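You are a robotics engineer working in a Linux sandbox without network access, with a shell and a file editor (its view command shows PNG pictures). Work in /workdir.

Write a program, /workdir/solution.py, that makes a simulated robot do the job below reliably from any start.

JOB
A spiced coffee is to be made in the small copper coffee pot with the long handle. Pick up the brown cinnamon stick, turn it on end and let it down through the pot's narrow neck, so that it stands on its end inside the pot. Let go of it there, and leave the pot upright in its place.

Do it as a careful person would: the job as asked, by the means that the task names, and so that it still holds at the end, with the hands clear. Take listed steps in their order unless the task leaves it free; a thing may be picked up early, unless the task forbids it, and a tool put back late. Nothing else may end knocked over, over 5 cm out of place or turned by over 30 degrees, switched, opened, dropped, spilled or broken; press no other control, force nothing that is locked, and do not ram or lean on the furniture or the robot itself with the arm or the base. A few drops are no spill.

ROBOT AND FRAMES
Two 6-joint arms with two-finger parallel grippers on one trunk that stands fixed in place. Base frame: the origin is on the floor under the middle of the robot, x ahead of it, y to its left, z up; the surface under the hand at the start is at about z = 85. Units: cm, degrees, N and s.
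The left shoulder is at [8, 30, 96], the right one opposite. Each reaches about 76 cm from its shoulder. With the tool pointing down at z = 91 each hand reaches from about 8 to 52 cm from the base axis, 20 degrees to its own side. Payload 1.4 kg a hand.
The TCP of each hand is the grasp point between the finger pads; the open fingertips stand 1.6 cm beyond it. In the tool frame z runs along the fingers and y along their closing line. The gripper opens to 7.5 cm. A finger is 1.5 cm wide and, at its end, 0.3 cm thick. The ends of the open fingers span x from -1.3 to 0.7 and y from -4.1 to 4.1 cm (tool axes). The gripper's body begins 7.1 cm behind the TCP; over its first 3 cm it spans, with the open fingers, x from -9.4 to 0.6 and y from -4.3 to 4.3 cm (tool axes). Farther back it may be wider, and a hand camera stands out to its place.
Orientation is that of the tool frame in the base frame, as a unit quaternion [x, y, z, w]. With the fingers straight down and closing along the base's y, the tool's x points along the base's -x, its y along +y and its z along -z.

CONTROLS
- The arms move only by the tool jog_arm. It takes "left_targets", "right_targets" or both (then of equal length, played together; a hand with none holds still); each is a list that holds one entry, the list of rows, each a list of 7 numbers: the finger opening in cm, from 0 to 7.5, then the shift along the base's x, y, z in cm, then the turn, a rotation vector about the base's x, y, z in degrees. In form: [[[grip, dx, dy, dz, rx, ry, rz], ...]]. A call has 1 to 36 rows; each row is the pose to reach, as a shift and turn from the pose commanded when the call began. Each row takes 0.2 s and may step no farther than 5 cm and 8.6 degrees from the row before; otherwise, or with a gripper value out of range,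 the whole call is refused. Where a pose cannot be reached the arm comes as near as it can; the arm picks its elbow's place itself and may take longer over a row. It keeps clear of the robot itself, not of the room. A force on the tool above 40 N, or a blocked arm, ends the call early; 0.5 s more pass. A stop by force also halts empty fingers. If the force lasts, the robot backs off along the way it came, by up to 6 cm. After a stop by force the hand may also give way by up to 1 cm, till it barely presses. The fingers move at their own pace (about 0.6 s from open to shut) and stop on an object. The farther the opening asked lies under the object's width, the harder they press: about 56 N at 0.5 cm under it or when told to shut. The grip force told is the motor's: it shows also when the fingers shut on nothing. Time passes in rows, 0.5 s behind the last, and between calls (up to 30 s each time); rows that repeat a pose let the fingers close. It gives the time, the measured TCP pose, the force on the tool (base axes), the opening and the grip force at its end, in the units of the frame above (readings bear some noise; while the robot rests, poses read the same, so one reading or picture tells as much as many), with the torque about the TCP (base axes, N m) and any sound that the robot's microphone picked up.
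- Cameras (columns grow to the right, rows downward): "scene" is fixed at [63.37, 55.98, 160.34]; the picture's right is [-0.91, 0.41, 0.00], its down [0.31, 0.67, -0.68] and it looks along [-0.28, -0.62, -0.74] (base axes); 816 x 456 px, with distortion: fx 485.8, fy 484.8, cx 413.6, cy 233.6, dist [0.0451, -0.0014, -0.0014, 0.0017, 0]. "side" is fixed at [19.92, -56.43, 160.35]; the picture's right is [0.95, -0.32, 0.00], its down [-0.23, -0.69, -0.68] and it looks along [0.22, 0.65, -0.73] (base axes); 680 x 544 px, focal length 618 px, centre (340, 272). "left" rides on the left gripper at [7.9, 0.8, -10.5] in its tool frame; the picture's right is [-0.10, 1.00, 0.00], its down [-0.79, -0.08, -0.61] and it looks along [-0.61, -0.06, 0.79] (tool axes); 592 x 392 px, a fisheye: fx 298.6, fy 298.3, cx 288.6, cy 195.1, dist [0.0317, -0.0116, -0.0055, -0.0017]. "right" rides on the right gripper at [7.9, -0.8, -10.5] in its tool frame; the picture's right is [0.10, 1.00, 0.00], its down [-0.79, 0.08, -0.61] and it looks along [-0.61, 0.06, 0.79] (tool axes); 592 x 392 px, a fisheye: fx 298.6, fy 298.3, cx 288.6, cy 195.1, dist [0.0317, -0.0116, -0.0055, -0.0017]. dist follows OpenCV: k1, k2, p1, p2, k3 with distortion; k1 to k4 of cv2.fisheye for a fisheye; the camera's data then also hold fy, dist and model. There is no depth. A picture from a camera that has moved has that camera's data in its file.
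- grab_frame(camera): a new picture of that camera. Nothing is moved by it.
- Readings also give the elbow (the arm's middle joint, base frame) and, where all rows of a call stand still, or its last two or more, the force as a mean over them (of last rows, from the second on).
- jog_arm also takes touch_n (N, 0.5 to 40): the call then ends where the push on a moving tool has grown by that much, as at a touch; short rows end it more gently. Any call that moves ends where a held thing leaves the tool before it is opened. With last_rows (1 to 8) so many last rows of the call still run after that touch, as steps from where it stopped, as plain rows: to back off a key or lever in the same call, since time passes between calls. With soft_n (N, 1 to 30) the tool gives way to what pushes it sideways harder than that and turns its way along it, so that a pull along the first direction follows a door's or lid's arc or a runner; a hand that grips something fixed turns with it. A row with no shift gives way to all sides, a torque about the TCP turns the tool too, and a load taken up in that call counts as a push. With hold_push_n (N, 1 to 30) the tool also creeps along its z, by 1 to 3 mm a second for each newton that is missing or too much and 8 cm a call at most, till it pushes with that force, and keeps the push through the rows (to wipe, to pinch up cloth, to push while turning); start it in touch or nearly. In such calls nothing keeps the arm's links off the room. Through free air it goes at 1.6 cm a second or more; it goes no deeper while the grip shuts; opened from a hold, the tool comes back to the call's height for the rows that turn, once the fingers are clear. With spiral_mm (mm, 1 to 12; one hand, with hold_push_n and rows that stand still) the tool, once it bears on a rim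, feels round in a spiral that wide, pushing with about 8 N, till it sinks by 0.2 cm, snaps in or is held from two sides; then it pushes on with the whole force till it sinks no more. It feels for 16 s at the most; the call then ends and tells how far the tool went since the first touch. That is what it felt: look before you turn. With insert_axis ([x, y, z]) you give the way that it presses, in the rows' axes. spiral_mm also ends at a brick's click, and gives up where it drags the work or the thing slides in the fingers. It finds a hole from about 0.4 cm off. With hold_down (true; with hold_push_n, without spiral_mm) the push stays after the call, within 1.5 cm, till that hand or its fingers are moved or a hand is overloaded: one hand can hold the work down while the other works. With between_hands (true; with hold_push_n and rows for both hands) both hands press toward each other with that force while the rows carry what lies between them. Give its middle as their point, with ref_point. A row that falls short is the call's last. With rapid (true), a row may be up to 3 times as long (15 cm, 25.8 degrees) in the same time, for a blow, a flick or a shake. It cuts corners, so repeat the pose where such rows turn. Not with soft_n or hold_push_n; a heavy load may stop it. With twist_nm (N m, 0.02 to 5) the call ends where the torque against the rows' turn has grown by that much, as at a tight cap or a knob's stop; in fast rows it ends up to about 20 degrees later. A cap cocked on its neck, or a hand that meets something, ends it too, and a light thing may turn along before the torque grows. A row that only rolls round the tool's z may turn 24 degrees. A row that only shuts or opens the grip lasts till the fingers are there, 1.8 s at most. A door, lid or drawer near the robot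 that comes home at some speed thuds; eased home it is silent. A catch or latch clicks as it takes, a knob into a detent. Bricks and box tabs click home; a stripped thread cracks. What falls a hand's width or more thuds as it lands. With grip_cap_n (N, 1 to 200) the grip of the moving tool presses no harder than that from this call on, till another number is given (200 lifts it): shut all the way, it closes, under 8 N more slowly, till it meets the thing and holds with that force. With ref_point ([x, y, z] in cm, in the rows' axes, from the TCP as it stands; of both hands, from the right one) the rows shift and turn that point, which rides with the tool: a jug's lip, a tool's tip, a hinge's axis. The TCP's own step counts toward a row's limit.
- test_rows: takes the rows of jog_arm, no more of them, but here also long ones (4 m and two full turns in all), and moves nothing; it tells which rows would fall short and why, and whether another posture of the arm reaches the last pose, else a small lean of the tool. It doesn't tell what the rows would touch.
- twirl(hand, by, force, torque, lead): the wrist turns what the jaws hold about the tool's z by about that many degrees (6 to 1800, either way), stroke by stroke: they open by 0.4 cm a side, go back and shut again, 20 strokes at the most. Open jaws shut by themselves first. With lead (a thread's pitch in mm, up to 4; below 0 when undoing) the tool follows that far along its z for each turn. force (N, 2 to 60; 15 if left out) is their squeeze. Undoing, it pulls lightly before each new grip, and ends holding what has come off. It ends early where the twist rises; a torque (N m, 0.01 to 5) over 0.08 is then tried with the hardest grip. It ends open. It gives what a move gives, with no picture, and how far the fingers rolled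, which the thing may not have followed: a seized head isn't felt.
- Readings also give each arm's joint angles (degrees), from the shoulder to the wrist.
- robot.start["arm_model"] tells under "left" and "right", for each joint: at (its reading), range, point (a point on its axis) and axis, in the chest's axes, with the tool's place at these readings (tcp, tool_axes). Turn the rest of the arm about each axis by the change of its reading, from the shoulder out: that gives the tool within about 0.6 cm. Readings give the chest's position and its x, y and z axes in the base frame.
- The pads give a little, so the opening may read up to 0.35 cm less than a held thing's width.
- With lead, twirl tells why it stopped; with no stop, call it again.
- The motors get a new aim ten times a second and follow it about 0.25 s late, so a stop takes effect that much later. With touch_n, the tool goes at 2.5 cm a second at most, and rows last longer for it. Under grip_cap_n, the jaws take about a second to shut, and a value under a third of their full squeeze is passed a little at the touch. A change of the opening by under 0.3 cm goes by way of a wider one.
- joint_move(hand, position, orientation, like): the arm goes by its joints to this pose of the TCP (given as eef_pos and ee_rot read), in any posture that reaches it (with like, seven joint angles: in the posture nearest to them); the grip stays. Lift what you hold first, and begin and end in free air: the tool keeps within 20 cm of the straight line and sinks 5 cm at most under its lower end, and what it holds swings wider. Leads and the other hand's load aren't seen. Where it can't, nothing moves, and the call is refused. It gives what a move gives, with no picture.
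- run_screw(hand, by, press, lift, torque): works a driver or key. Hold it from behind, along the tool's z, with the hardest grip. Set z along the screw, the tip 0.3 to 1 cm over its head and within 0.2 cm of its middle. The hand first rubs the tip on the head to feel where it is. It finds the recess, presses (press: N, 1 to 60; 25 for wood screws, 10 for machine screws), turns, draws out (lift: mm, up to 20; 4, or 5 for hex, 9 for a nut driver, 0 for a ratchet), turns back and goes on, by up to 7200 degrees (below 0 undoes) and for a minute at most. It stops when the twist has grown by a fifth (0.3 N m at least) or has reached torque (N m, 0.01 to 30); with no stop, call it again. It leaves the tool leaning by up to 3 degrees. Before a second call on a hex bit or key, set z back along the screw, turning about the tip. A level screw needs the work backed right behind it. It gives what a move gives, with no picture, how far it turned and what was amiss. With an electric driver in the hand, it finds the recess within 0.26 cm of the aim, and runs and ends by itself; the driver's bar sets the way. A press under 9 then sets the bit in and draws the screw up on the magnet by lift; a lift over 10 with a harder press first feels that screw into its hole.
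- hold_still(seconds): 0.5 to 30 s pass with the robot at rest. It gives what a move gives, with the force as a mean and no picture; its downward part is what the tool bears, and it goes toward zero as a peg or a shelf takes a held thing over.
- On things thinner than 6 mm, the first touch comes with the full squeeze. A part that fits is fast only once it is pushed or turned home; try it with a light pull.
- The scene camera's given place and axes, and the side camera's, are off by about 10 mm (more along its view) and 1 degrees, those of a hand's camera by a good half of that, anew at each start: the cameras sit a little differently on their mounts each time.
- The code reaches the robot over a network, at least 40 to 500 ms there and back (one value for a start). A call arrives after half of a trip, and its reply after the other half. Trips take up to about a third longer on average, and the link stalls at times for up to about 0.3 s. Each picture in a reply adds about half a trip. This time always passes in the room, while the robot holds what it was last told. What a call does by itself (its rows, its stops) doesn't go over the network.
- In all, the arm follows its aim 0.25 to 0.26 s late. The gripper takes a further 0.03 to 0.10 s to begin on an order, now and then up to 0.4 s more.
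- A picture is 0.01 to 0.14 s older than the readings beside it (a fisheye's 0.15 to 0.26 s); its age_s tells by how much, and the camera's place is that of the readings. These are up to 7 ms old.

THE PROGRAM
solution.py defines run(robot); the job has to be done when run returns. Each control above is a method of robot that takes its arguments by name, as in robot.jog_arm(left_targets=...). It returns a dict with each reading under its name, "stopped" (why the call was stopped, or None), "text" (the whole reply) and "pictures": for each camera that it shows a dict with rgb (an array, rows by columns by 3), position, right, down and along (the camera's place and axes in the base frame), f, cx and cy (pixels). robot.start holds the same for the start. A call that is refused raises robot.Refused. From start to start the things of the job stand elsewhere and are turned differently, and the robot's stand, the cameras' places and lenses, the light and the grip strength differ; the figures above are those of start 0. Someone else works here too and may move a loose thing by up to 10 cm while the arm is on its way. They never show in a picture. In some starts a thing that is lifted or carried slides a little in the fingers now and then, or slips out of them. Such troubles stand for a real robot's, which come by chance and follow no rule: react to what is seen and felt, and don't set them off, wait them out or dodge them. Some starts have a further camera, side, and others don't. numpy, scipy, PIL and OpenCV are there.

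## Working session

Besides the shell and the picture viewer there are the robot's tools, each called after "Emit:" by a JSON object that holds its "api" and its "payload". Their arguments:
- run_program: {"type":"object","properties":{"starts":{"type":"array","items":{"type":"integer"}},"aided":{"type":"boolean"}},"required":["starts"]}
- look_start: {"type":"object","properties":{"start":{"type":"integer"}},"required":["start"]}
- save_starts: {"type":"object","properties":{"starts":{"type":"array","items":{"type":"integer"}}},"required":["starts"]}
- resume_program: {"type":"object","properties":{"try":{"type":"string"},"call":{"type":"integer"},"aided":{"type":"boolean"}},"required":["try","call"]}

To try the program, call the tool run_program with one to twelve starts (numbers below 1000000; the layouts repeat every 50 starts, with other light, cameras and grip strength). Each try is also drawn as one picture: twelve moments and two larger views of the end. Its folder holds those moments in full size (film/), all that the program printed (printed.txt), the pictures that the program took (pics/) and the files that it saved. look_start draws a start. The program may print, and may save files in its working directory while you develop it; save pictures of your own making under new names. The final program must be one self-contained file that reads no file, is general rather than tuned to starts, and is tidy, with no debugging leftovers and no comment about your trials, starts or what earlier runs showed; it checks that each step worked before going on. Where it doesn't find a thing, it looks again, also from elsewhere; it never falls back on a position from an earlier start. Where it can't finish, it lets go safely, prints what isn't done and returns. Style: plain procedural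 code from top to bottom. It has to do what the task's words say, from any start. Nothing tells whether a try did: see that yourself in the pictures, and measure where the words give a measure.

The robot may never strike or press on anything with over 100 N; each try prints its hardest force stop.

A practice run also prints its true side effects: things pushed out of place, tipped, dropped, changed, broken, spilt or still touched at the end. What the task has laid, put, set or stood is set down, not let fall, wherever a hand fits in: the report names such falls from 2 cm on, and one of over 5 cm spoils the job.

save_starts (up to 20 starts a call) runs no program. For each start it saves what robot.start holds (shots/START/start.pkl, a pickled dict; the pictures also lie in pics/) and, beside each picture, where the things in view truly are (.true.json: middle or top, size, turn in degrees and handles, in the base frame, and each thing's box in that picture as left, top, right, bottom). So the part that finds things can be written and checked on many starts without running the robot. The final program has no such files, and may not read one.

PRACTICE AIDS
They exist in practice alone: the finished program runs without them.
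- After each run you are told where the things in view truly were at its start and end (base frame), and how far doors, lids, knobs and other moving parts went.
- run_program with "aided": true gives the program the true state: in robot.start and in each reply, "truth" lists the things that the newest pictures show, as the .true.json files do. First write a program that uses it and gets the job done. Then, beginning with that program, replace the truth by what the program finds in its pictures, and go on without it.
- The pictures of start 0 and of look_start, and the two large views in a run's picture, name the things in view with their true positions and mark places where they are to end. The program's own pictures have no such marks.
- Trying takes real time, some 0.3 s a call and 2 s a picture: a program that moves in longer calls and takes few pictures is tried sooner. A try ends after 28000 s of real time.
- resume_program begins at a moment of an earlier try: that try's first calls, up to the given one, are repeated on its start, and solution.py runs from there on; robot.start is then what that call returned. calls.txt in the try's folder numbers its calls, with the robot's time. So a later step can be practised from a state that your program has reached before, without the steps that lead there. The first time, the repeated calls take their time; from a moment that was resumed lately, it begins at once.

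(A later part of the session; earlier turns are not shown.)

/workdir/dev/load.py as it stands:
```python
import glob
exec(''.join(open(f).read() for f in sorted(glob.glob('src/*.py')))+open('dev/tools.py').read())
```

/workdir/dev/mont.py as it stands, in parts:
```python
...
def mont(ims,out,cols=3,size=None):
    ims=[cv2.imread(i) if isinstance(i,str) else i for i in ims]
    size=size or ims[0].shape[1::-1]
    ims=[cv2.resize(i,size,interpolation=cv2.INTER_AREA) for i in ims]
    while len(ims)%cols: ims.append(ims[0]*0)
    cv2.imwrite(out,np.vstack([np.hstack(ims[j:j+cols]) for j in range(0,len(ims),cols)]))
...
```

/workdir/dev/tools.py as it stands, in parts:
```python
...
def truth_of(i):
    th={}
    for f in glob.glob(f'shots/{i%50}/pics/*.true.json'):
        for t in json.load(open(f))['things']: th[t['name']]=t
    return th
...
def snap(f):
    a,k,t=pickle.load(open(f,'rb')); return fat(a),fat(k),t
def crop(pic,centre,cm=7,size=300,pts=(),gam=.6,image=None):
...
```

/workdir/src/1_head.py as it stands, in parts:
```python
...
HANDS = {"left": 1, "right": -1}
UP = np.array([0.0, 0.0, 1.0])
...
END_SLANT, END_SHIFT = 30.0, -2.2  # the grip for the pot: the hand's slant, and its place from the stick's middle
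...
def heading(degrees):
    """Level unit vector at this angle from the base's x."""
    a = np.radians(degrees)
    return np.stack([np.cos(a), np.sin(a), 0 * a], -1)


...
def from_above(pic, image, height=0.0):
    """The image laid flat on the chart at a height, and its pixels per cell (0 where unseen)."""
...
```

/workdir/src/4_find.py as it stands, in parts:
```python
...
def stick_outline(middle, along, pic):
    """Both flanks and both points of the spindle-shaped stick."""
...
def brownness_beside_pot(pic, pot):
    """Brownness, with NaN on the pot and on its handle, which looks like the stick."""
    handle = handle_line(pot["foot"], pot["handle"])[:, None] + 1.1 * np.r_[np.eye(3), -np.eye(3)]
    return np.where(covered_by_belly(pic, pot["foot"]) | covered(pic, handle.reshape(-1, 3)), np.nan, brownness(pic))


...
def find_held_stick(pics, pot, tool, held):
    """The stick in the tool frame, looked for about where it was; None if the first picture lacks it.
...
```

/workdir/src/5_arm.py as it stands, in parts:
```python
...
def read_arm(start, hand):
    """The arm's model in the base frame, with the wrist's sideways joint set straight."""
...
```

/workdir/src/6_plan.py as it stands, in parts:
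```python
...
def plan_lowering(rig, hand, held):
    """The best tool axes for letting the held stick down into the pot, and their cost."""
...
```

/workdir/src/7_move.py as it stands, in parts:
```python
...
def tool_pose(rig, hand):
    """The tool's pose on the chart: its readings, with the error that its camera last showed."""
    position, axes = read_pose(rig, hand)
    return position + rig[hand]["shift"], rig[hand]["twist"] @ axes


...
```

Emit:
{"api": "run_program", "payload": {"starts": [1], "aided": true}}

```text
start 1: the program ran to its end; ended at 47 s after 28 calls; force stops 0; side effects: none; picture: runs/009_start1/film.png
truly, at the start (base frame, cm): cinnamon stick middle [69.2, 3.7, 85.6], turned -171.0 degrees; copper coffee pot middle [59.6, -23.8, 90.4], turned 161.0 degrees; crockery cupboard left drawer middle [68.1, -34.7, 72.1], slid to 0.0 (shut 0.0, open 35.9); cutlery chest top drawer middle [67.5, 13.3, 72.0], slid to 0.0 (shut 0.0, open 35.9); brass mortar middle [77.0, 30.0, 89.6], turned -180.0 degrees; coffee cup middle [74.2, -17.0, 87.5], turned -180.0 degrees; wick snuffer middle [76.5, -45.1, 86.2], turned 10.0 degrees; spirit burner middle [78.2, -37.0, 89.7], turned -90.0 degrees; brass pestle middle [79.7, 11.0, 86.7], turned -90.0 degrees
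truly, at the end (base frame, cm): cinnamon stick middle [69.2, 3.7, 85.6], turned -171.0 degrees; copper coffee pot middle [62.5, -17.7, 90.4], turned 150.0 degrees; coffee cup middle [74.2, -17.0, 87.5], turned -180.0 degrees; brass pestle middle [79.7, 11.0, 86.7], turned -90.0 degrees; cutlery chest top drawer middle [67.5, 13.3, 72.0], slid to 0.0 (shut 0.0, open 35.9); brass mortar middle [77.0, 30.0, 89.6], turned -180.0 degrees; brass weight middle [90.0, 2.5, 87.1], turned -90.0 degrees; brass weight middle [90.0, -3.0, 87.9], turned -90.0 degrees; brass weight middle [90.0, 8.0, 87.1], turned -90.0 degrees; brass weight middle [90.0, 13.5, 86.7], turned -90.0 degrees; brass weight middle [90.0, 19.0, 86.3], turned -90.0 degrees
truly, parts that move: crockery cupboard left drawer slides from 0 (shut) to 359 (open) mm: 0 at the start, 0 to 0 on the way, 0 at the end; cutlery chest top drawer slides from 0 (shut) to 359 (open) mm: 0 at the start, 0 to 0 on the way, 0 at the end
```

```bash
cd /workdir && sed 's/  */ /g' runs/009_start1/ex.txt
```

```text
go 10.1 [ 52.24545762 2.25427169 103.60393756] [ 52.13 2.01 103.88] [ 47. 43.9 46.2 62.9 119.8 -106.2] [ 0.2 1.1 -1.1 0.3 0.4 -0.1] [-3.4, -6.2, -2.3]
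hold 12.3 [ 52.24545762 2.25427169 103.60393756] [ 52.13 2.02 103.89] [ 47. 44. 46.2 62.9 119.8 -106.2] [ 0.2 1. -1.1 0.3 0.4 -0.1] [-4.8, -5.7, -3.0]
hold 14.5 [ 52.24545762 2.25427169 103.60393756] [ 52.13 2.03 103.89] [ 47. 44. 46.2 62.9 119.8 -106.2] [ 0.2 1. -1.1 0.3 0.4 -0.1] [-4.0, -5.3, -2.4]
hold 16.7 [ 52.24545762 2.25427169 103.60393756] [ 52.13 2.04 103.89] [ 47. 44. 46.2 62.9 119.8 -106.2] [ 0.2 1. -1.1 0.3 0.4 -0.1] [-3.5, -5.8, -2.2]
hold 18.9 [ 52.24545762 2.25427169 103.60393756] [ 52.13 2.05 103.9 ] [ 47.1 44. 46.1 62.9 119.8 -106.2] [ 0.1 1. -1. 0.3 0.4 -0.1] [-3.5, -5.4, -1.5]
-0.3 20.1 [ 52.24862 2.25355338 103.30373715] [ 52.18 2.14 103.93] [ 47.1 44. 46.1 62.6 119.8 -106.2] [ 0.09609051 0.71587611 0.20180039 -0.32512602 0.39613479 -0.1067656 ] [-0.3, 0.3, 0.4]
-0.3 21.4 [ 52.24862 2.25355338 103.00373715] [ 52.21 2.1 103.33] [ 47. 44. 47.4 61.7 119.8 -106.2] [ 0.19609051 0.4622425 0.04374191 -0.31343394 0.39613479 -0.1067656 ] [1.7, 2.1, 3.2]
-0.3 22.7 [ 52.24862 2.25355338 102.70373715] [ 52.19 2.13 102.82] [ 47.1 44. 48.5 60.9 119.8 -106.2] [ 0.09609051 0.23327494 0.03893649 -0.37966096 0.39613479 -0.1067656 ] [0.6, 0.7, 1.3]
-0.3 24.0 [ 52.24862 2.25355338 102.40373715] [ 52.21 2.17 102.19] [ 47.1 44. 50. 59.7 119.8 -106.2] [ 0.09609051 0.02693208 -0.4084448 -0.0259368 0.39613479 -0.1067656 ] [4.1, 3.2, 0.9]
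-0.3 25.3 [ 52.24862 2.25355338 102.10373715] [ 52.19 2.23 101.66] [ 47.1 44. 51.1 58.8 119.8 -106.2] [ 0.09609051 -0.15851766 -0.49486556 0.04593369 0.39613479 -0.1067656 ] [3.6, 4.9, 1.5]
-0.3 26.6 [ 52.24862 2.25355338 101.80373715] [ 52.23 2.27 101.24] [ 47.2 44. 52. 58. 119.8 -106.2] [-0.00390949 -0.32455804 -0.41729727 0.03440578 0.39613479 -0.1067656 ] [2.9, 3.5, 2.2]
-0.3 27.9 [ 52.24862 2.25355338 101.50373715] [ 52.24 2.26 100.97] [ 47.1 44. 52.6 57.4 119.9 -106.2] [ 0.09609051 -0.47247192 -0.07312339 -0.16185422 0.29613479 -0.1067656 ] [2.7, 4.6, 1.3]
-0.3 29.1 [ 52.24862 2.25355338 101.20373715] [ 52.2 2.29 100.55] [ 47.2 43.9 53.6 56.7 119.9 -106.2] [-0.00390949 -0.50337731 -0.16006555 -0.24400667 0.29613479 -0.1067656 ] [3.9, 4.6, 1.8]
0 30.4 [ 52.24862 2.25355338 101.20373715] [ 52.2 2.29 100.55] [ 47.2 43.9 53.6 56.7 119.9 -106.2] [-0.00390949 -0.50337731 -0.16006555 -0.24400667 0.29613479 -0.1067656 ] [4.6, 4.1, 1.9]
0 31.7 [ 52.24862 2.25355338 101.20373715] [ 52.2 2.28 100.56] [ 47.2 43.9 53.6 56.7 119.9 -106.2] [-0.00390949 -0.50337731 -0.16006555 -0.24400667 0.29613479 -0.1067656 ] [4.6, 4.5, 1.5]
0 33.0 [ 52.24862 2.25355338 101.20373715] [ 52.19 2.28 100.56] [ 47.2 43.9 53.6 56.7 119.9 -106.2] [-0.00390949 -0.50337731 -0.16006555 -0.24400667 0.29613479 -0.1067656 ] [4.4, 4.7, 1.0]
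0.3 34.3 [ 52.24862 2.25355338 101.50373715] [ 52.21 2.25 100.57] [ 47.1 43.9 53.6 56.7 119.9 -106.2] [ 0.09609051 -0.37247192 -1.07312339 0.53814578 0.29613479 -0.1067656 ] [0.8, -0.5, -1.3]
0.3 35.6 [ 52.24862 2.25355338 101.80373715] [ 52.2 2.21 100.75] [ 47.1 43.8 53.3 57. 119.9 -106.2] [ 0.09609051 -0.12455804 -1.71729727 1.03440578 0.29613479 -0.1067656 ] [0.1, -1.5, -1.6]
0.3 36.8 [ 52.24862 2.25355338 102.10373715] [ 52.24 2.24 101.43] [ 47.1 43.8 51.9 58. 119.9 -106.2] [ 0.09609051 0.04148234 -1.29486556 0.84593369 0.29613479 -0.1067656 ] [-0.4, -0.4, -1.5]
0.3 38.2 [ 52.24862 2.25355338 102.40373715] [ 52.19 2.24 101.83] [ 47.2 43.9 50.9 59. 119.9 -106.2] [-0.00390949 0.12693208 -1.3084448 0.6740632 0.29613479 -0.1067656 ] [-5.9, -7.4, -3.7]
0.3 39.5 [ 52.24862 2.25355338 102.70373715] [ 52.2 2.26 102.45] [ 47.2 43.8 49.7 59.8 119.9 -106.2] [-0.00390949 0.43327494 -1.16106351 0.72033904 0.29613479 -0.1067656 ] [-1.8, -3.6, -1.8]
0.3 40.8 [ 52.24862 2.25355338 103.00373715] [ 52.2 2.22 102.82] [ 47.1 43.8 48.9 60.4 119.9 -106.2] [ 0.09609051 0.6622425 -1.45625809 0.98656606 0.29613479 -0.1067656 ] [-3.7, -3.6, -1.5]
0.3 42.1 [ 52.24862 2.25355338 103.30373715] [ 52.22 2.18 103.55] [ 47.1 43.8 47.4 61.5 119.9 -106.3] [ 0.09609051 0.91587611 -1.09819961 0.77487398 0.29613479 -0.0067656 ] [-3.2, -4.9, -2.5]
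0.3 43.4 [ 52.24862 2.25355338 103.60373715] [ 52.2 2.16 103.85] [ 47.1 43.9 46.7 62.1 119.9 -106.3] [ 0.09609051 1.09661033 -1.59186461 1.08780475 0.29613479 -0.0067656 ] [-4.2, -5.3, -2.2]
0 44.6 [ 52.24862 2.25355338 103.60373715] [ 52.2 2.16 103.85] [ 47.1 43.9 46.7 62.1 119.9 -106.3] [ 0.09609051 1.09661033 -1.59186461 1.08780475 0.29613479 -0.0067656 ] [-4.0, -5.5, -2.8]
0 45.9 [ 52.24862 2.25355338 103.60373715] [ 52.2 2.17 103.85] [ 47.1 43.9 46.7 62.1 119.9 -106.3] [ 0.09609051 1.09661033 -1.59186461 1.08780475 0.29613479 -0.0067656 ] [-3.6, -5.5, -3.3]
0 47.2 [ 52.24862 2.25355338 103.60373715] [ 52.2 2.17 103.85] [ 47.1 43.9 46.7 62.1 119.9 -106.3] [ 0.09609051 1.09661033 -1.59186461 1.08780475 0.29613479 -0.0067656 ] [-4.2, -5.0, -2.8]
```

```bash
cd /workdir && python3 - <<'EOF'
exec(open('dev/load.py').read())
ims=[]
for s,n in ((2,'086'),(2,'091'),(5,'084')):
    (rig,hand,pics,held),_,t=snap(f'runs/008_start{s}/snap_{n}_check_held.pkl')
    p,R=tool_pose(rig,hand); h=find_held_stick(pics,rig['pot'],(p,R),held)
    c=p+R@h['middle']
    ims.append(crop(pics[0],c,8,300,image=np.nan_to_num(brownness_beside_pot(pics[0],rig['pot'])+.1,nan=1),gam=1))
    for pic in pics: ims.append(crop(pic,c,8,300,[stick_outline(c,R@h['along'],pic)[0]]))
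mont(ims,'pics/a.png',5)
ims=[]
for f in sorted(glob.glob('runs/008*/snap*standing*')):
    (pics,pot),_,t=snap(f); print(f,t['cinnamon stick'],pot['foot'],pics[0]['at']-pot['foot'])
    for pic in pics: ims.append(crop(pic,pot['foot']+6*UP,5,200,gam=.7))
mont([ims[4*j+i] for i in range(4) for j in range(len(ims)//4)],'pics/b.png',len(ims)//4)
EOF
```

```text
runs/008_start1/snap_204_find_standing_stick.pkl {'centre': [65.1, -26.2, 89.2], 'size': [8.0, 1.2, 1.2], 'yaw': -45.0, 'tilt': 103} [ 63.56 -24.25  85.  ] [-18.37  -1.25  18.93]
runs/008_start2/snap_365_find_standing_stick.pkl {'centre': [47.2, -16.1, 89.2], 'size': [8.0, 1.2, 1.2], 'yaw': 141.0, 'tilt': 70} [ 46.59 -15.23  85.  ] [-10.31  15.22  19.25]
runs/008_start3/snap_271_find_standing_stick.pkl {'centre': [48.7, -12.5, 89.2], 'size': [8.0, 1.2, 1.2], 'yaw': -163.0, 'tilt': 69} [ 47.74 -12.68  85.  ] [-11.06  -4.35  22.81]
runs/008_start4/snap_104_find_standing_stick.pkl {'centre': [59.4, -19.9, 89.2], 'size': [8.0, 1.2, 1.2], 'yaw': -43.0, 'tilt': 71} [ 58.51 -18.8   85.  ] [-16.67  -3.22  19.47]
runs/008_start6/snap_107_find_standing_stick.pkl {'centre': [61.8, -24.8, 89.1], 'size': [8.0, 1.2, 1.2], 'yaw': 153.0, 'tilt': 81} [ 60.26 -24.36  85.  ] [-15.59  -1.43  18.69]
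```

View /workdir/pics/a.png

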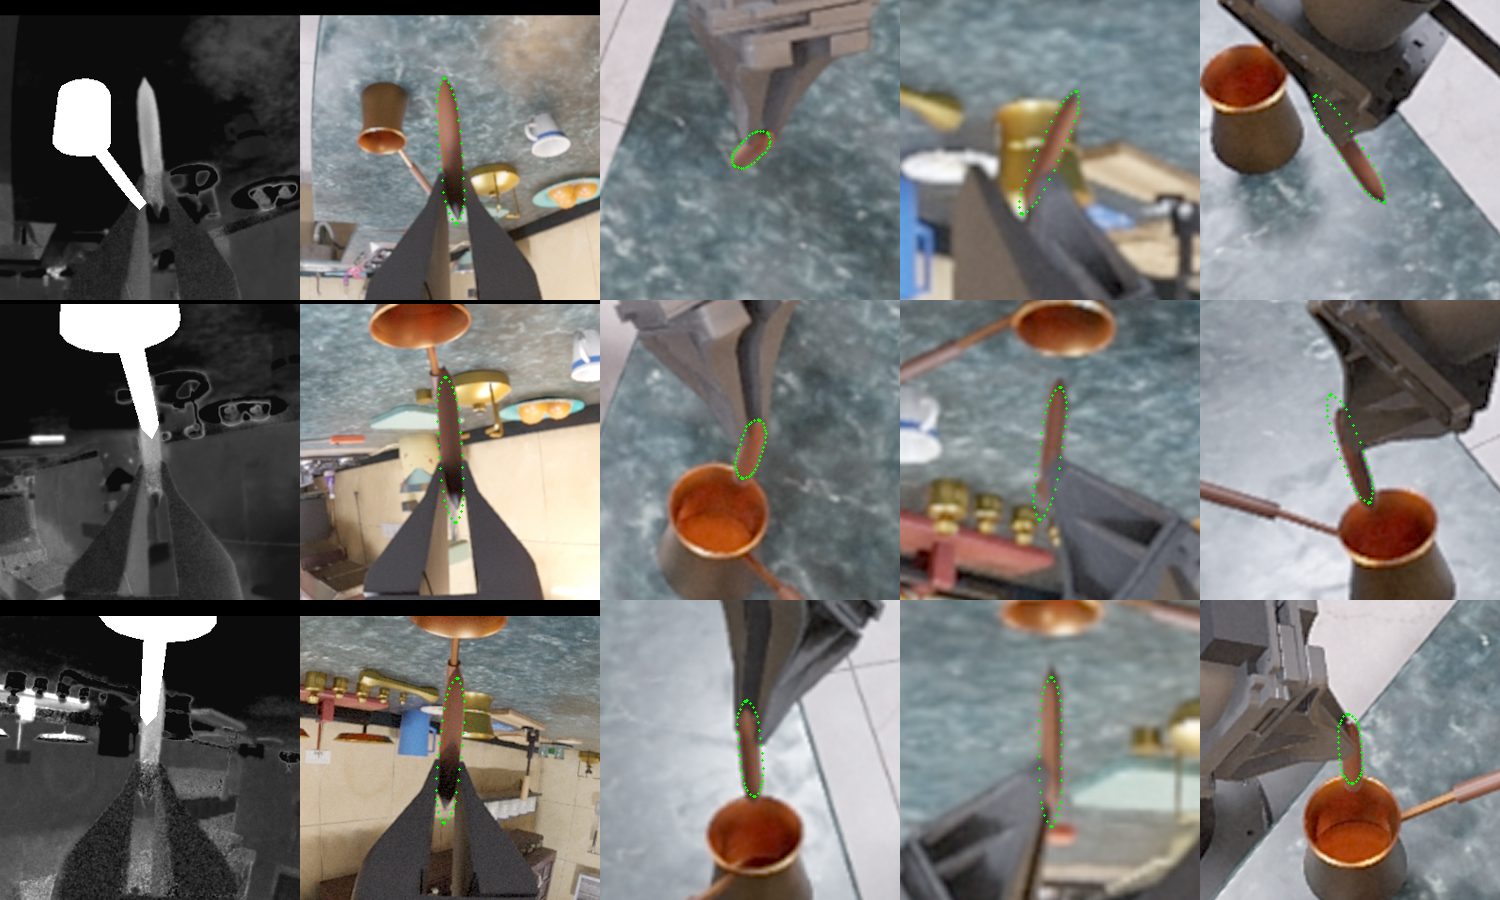

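View /workdir/pics/b.png

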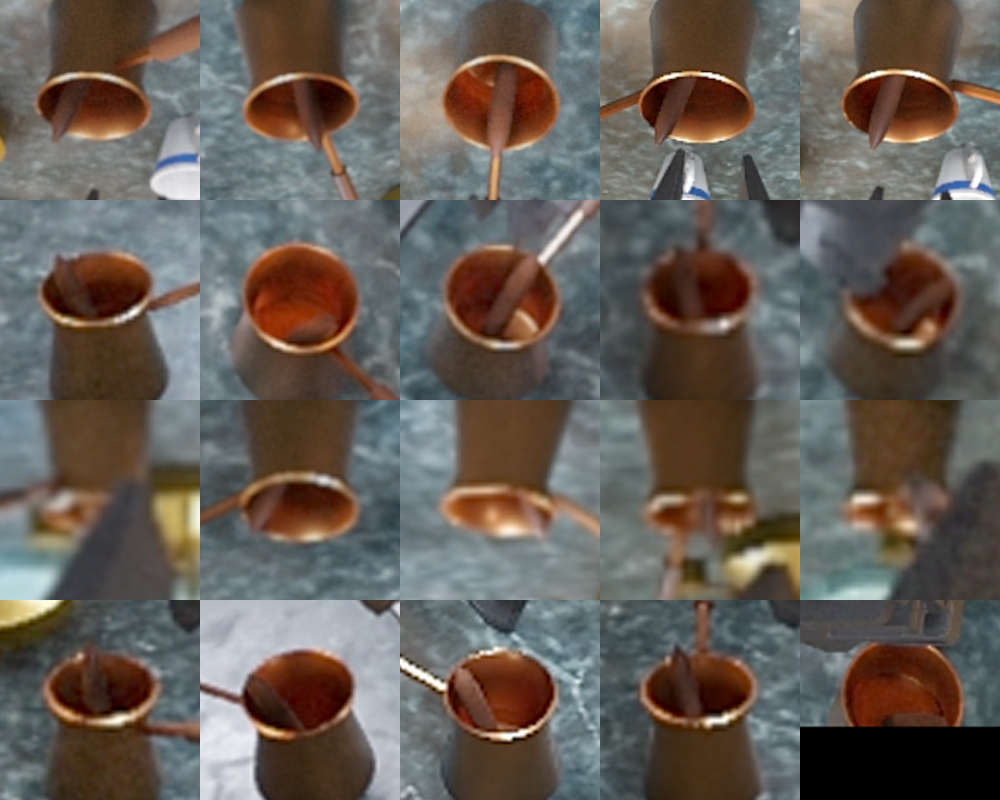

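```bash
cd /workdir && python3 - <<'EOF'
exec(open('dev/load.py').read())
for n in range(30):
    t=truth_of(n); S=t['cinnamon stick'];P=t['copper coffee pot'];C=t['coffee cup']
    f=np.array(P['centre'])-5.1*heading(P['yaw']); o=np.array(C['centre'])-[69.2,-17,0]
    print(n,'off',o[:2].round(),'stick',S['centre'][:2],S['yaw'],'rel',(S['centre']-o)[:2].round(),'pot',f[:2].round(),P['yaw'],'rel',(f-o)[:2].round())
EOF
```

```text
0 off [0. 0.] stick [55.9, 21.4] -71.0 rel [56. 21.] pot [50. -2.] -116.0 rel [50. -2.]
1 off [5. 0.] stick [69.2, 3.7] -171.0 rel [64.  4.] pot [ 64. -25.] 161.0 rel [ 59. -25.]
2 off [0. 5.] stick [44.1, 16.7] -24.0 rel [44. 12.] pot [ 46. -15.] -39.0 rel [ 46. -20.]
3 off [0. 5.] stick [53.7, 12.9] -10.0 rel [54.  8.] pot [ 48. -13.] 23.0 rel [ 48. -18.]
4 off [5. 0.] stick [66.5, 4.6] -140.0 rel [62.  5.] pot [ 59. -19.] -72.0 rel [ 54. -19.]
5 off [ 0. -5.] stick [60.0, 1.7] 6.0 rel [60.  7.] pot [ 43. -13.] 47.0 rel [43. -8.]
6 off [5. 0.] stick [58.9, 24.8] -55.0 rel [54. 25.] pot [ 61. -24.] 116.0 rel [ 56. -24.]
7 off [ 5. -5.] stick [56.7, 17.2] 147.0 rel [52. 22.] pot [ 59. -13.] -79.0 rel [54. -8.]
8 off [0. 0.] stick [48.5, 21.8] 170.0 rel [48. 22.] pot [56. -1.] 109.0 rel [56. -1.]
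9 off [0. 0.] stick [57.0, 8.5] -142.0 rel [57.  8.] pot [ 58. -15.] -113.0 rel [ 58. -15.]
10 off [0. 0.] stick [66.1, 13.4] -88.0 rel [66. 13.] pot [ 50. -23.] -3.0 rel [ 50. -23.]
11 off [-5. -5.] stick [60.7, -5.4] 132.0 rel [66. -0.] pot [ 44. -17.] 0.0 rel [ 49. -12.]
12 off [ 0. -5.] stick [66.7, 2.1] -41.0 rel [67.  7.] pot [ 51. -27.] 38.0 rel [ 51. -22.]
13 off [-5.  0.] stick [49.2, 20.5] 35.0 rel [54. 20.] pot [55. -5.] 91.0 rel [60. -5.]
14 off [-5. -5.] stick [56.9, 12.9] 109.0 rel [62. 18.] pot [ 49. -20.] 173.0 rel [ 54. -15.]
15 off [0. 5.] stick [44.7, 6.2] 46.0 rel [45.  1.] pot [ 54. -13.] -110.0 rel [ 54. -18.]
16 off [ 5. -5.] stick [46.8, 11.2] 176.0 rel [42. 16.] pot [ 52. -22.] -13.0 rel [ 47. -17.]
17 off [0. 5.] stick [54.4, 21.0] 16.0 rel [54. 16.] pot [ 59. -13.] -178.0 rel [ 59. -18.]
18 off [-5. -5.] stick [54.3, -7.6] 89.0 rel [59. -3.] pot [ 50. -28.] -121.0 rel [ 55. -23.]
19 off [5. 0.] stick [46.6, 8.9] 15.0 rel [42.  9.] pot [ 63. -11.] 175.0 rel [ 58. -11.]
20 off [ 0. -5.] stick [48.7, -5.9] 75.0 rel [49. -1.] pot [ 66. -11.] 158.0 rel [66. -6.]Traceback (most recent call last):
  File "<stdin>", line 3, in <module>
KeyError: 'coffee cup'
```

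```bash
cd /workdir && cat > dev/t3.py <<'EOF'
exec(open('dev/load.py').read())
keep=pickle.load(open('dev/keep.pkl','rb'))
for n in range(21,30):
    t=truth_of(n); S=t['cinnamon stick'];P=t['copper coffee pot']
    print(n,S['centre'][:2],S['yaw'],(np.array(P['centre'])-5.1*heading(P['yaw']))[:2].round(),P['yaw'])
ims=[]
for n in (71,73):
    pics,ch,pot,st,room,border=keep[n]
    s=pickle.load(open(f'shots/{n%50}/start.pkl','rb'))
    rig=dict(pot=pot,room=room,border=border)
    for h in HANDS: rig[h]=dict(read_arm(s,h),shift=np.zeros(3),twist=np.eye(3))
    p=[q for q in pics if q.get('model')!='fisheye'][-1]
    top=np.dstack([from_above(p,np.ascontiguousarray(p['rgb'][...,c]))[0] for c in (2,1,0)]).astype(np.uint8)
    ims.append(top)
    hgt=(room<0).sum(-1)
    ims.append(cv2.resize(np.dstack([hgt*20,border.clip(0,10)*20,0*hgt]).astype(np.uint8),None,fx=8,fy=8,interpolation=cv2.INTER_NEAREST))
    along = np.array([np.cos(np.radians(END_SLANT)), 0, np.sin(np.radians(END_SLANT))])
    held = {"middle": np.array([-0.2, 0, 1.1]) - END_SHIFT * along, "along": along}
    print(n,st,pot,[plan_lowering(rig,h,held)[1] for h in HANDS])
mont(ims,'pics/a.png',2,(760,420))
EOF
python3 dev/t3.py
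```

```text
21 [62.8, 12.2] 162.0 [64. -8.] 110.0
22 [54.4, 23.5] -173.0 [49. -3.] -68.0
23 [63.1, 25.4] 74.0 [57. -5.] 162.0
24 [54.7, 14.3] 103.0 [44. -6.] -47.0
25 [61.9, 6.5] 126.0 [ 60. -10.] -108.0
26 [47.9, 1.9] -76.0 [ 42. -17.] 137.0
27 [48.9, 17.8] 85.0 [51. -9.] 46.0
28 [60.9, 1.4] 52.0 [ 36. -17.] 17.0
29 [58.8, 10.8] -14.0 [57.  3.] -89.0
71 {'middle': array([62.88, 11.81, 85.6 ]), 'along': array([-0.94,  0.34,  0.  ])} {'foot': array([63.76, -8.28, 85.  ]), 'handle': np.float64(108.0)} [np.float64(12.917330083500222), np.float64(6.456086479511723)]
73 {'middle': array([62.68, 24.27, 85.6 ]), 'along': array([0.3 , 0.96, 0.  ])} {'foot': array([56.35, -5.8 , 85.  ]), 'handle': np.float64(160.0)} [np.float64(2.989590298924117), np.float64(3.5734187531854618)]
```

View /workdir/pics/a.png

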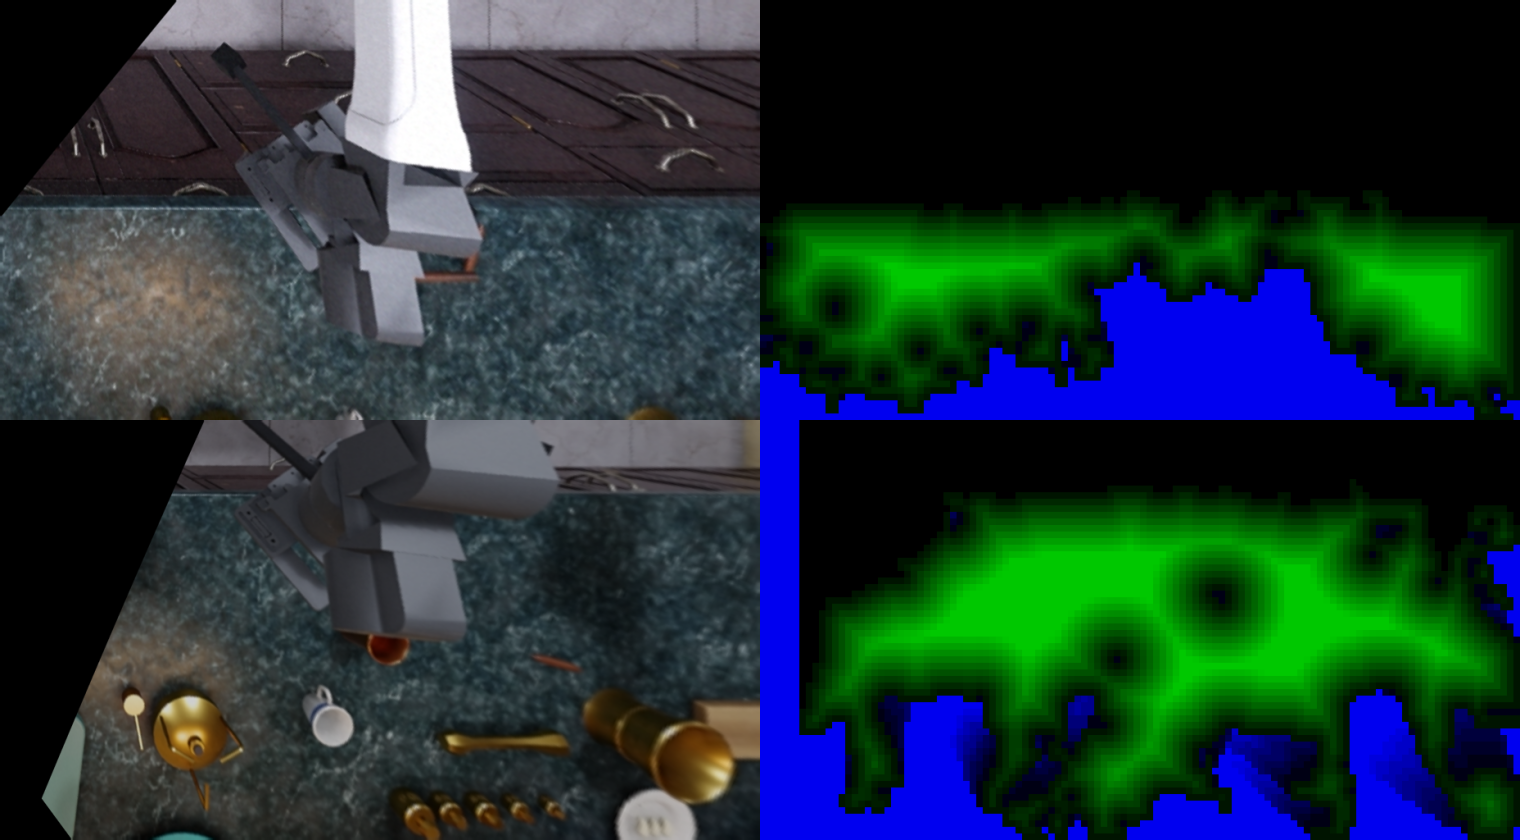

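```bash
cd /workdir && python3 - <<'EOF'
exec(open('dev/load.py').read())
for n in range(30):
    s=pickle.load(open(f'shots/{n}/start.pkl','rb'))
    print(n,*[(c,np.round(s['pictures'][c]['position']).astype(int).tolist(),int(s['pictures'][c]['f'])) for c in ('scene','side')],end=' | ' if n%2==0 else '\n')
for f in sorted(glob.glob('runs/006*/log.pkl')):
    s=pickle.load(open(f,'rb'))[0][1]
    print(f[9:16],*[(c,np.round(s['pictures'][c]['position']).astype(int).tolist()) for c in s['pictures'] if c not in HANDS])
arm=read_arm(s,'left'); print(arm['point'],arm['tcp'])
EOF
```

```text
0 ('scene', [63, 56, 160], 485) ('side', [20, -56, 160], 617) | 1 ('scene', [73, 59, 163], 603) ('side', [13, 79, 183], 708)
2 ('scene', [51, -52, 165], 617) ('side', [67, 46, 165], 627) | 3 ('scene', [22, -46, 169], 552) ('side', [-7, 52, 196], 747)
4 ('scene', [11, 99, 221], 617) ('side', [28, 59, 157], 511) | 5 ('scene', [52, 47, 170], 617) ('side', [66, -41, 170], 747)
6 ('scene', [-4, -78, 231], 617) ('side', [59, -48, 171], 738) | 7 ('scene', [56, 54, 166], 526) ('side', [66, -76, 192], 747)
8 ('scene', [0, -76, 181], 617) ('side', [61, -67, 146], 747) | 9 ('scene', [28, -41, 172], 580) ('side', [25, 62, 201], 747)
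10 ('scene', [20, 46, 166], 419) ('side', [67, 73, 192], 747) | 11 ('scene', [-3, 74, 181], 617) ('side', [56, 58, 158], 747)
12 ('scene', [64, 68, 146], 589) ('side', [27, 127, 193], 747) | 13 ('scene', [26, -82, 184], 617) ('side', [33, 18, 183], 733)
14 ('scene', [28, -45, 170], 544) ('side', [55, 45, 171], 613) | 15 ('scene', [16, 45, 168], 454) ('side', [24, -49, 168], 747)
16 ('scene', [13, 42, 167], 564) ('side', [85, -56, 146], 747) | 17 ('scene', [72, -58, 155], 617) ('side', [68, 60, 155], 593)
18 ('scene', [9, -70, 201], 617) ('side', [14, 76, 189], 716) | 19 ('scene', [29, -67, 198], 617) ('side', [36, 47, 170], 747)
20 ('scene', [26, 47, 168], 430) ('side', [31, -43, 172], 747) | 21 ('scene', [30, -50, 167], 617) ('side', [-1, 58, 193], 747)
22 ('scene', [24, -54, 164], 496) ('side', [67, 77, 188], 747) | 23 ('scene', [19, 78, 191], 617) ('side', [24, -54, 166], 596)
24 ('scene', [53, 99, 162], 617) ('side', [12, 7, 182], 747) | 25 ('scene', [68, -51, 167], 617) ('side', [14, 40, 167], 747)
26 ('scene', [59, 81, 183], 617) ('side', [22, 6, 185], 747) | 27 ('scene', [8, -58, 198], 617) ('side', [15, 38, 170], 747)
28 ('scene', [14, 43, 169], 458) ('side', [-12, 93, 219], 747) | 29 ('scene', [80, -58, 151], 585) ('side', [66, 67, 146], 746)
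start51 ('scene', [63, 54, 169]) ('side', [13, -34, 169])
start54 ('scene', [87, -60, 152]) ('side', [9, 71, 189])
start58 ('scene', [44, -57, 161]) ('side', [3, -105, 213])
start61 ('scene', [57, 57, 159]) ('side', [-17, 100, 209])
start68 ('scene', [39, 65, 151]) ('side', [81, -96, 173])
start71 ('scene', [-9, -67, 180]) ('side', [80, -58, 158])
start73 ('scene', [21, -57, 161]) ('side', [28, 60, 161])
start76 ('scene', [12, 43, 170]) ('side', [18, -47, 170])
[[  5.98  30.01  91.91]
 [  7.98  30.    96.  ]
 [ 19.74  29.95 119.63]
 [ 44.04  29.84 112.88]
 [ 47.96  29.82 105.46]
 [ 44.    29.84 101.95]] [39.54 29.88 88.87]
```

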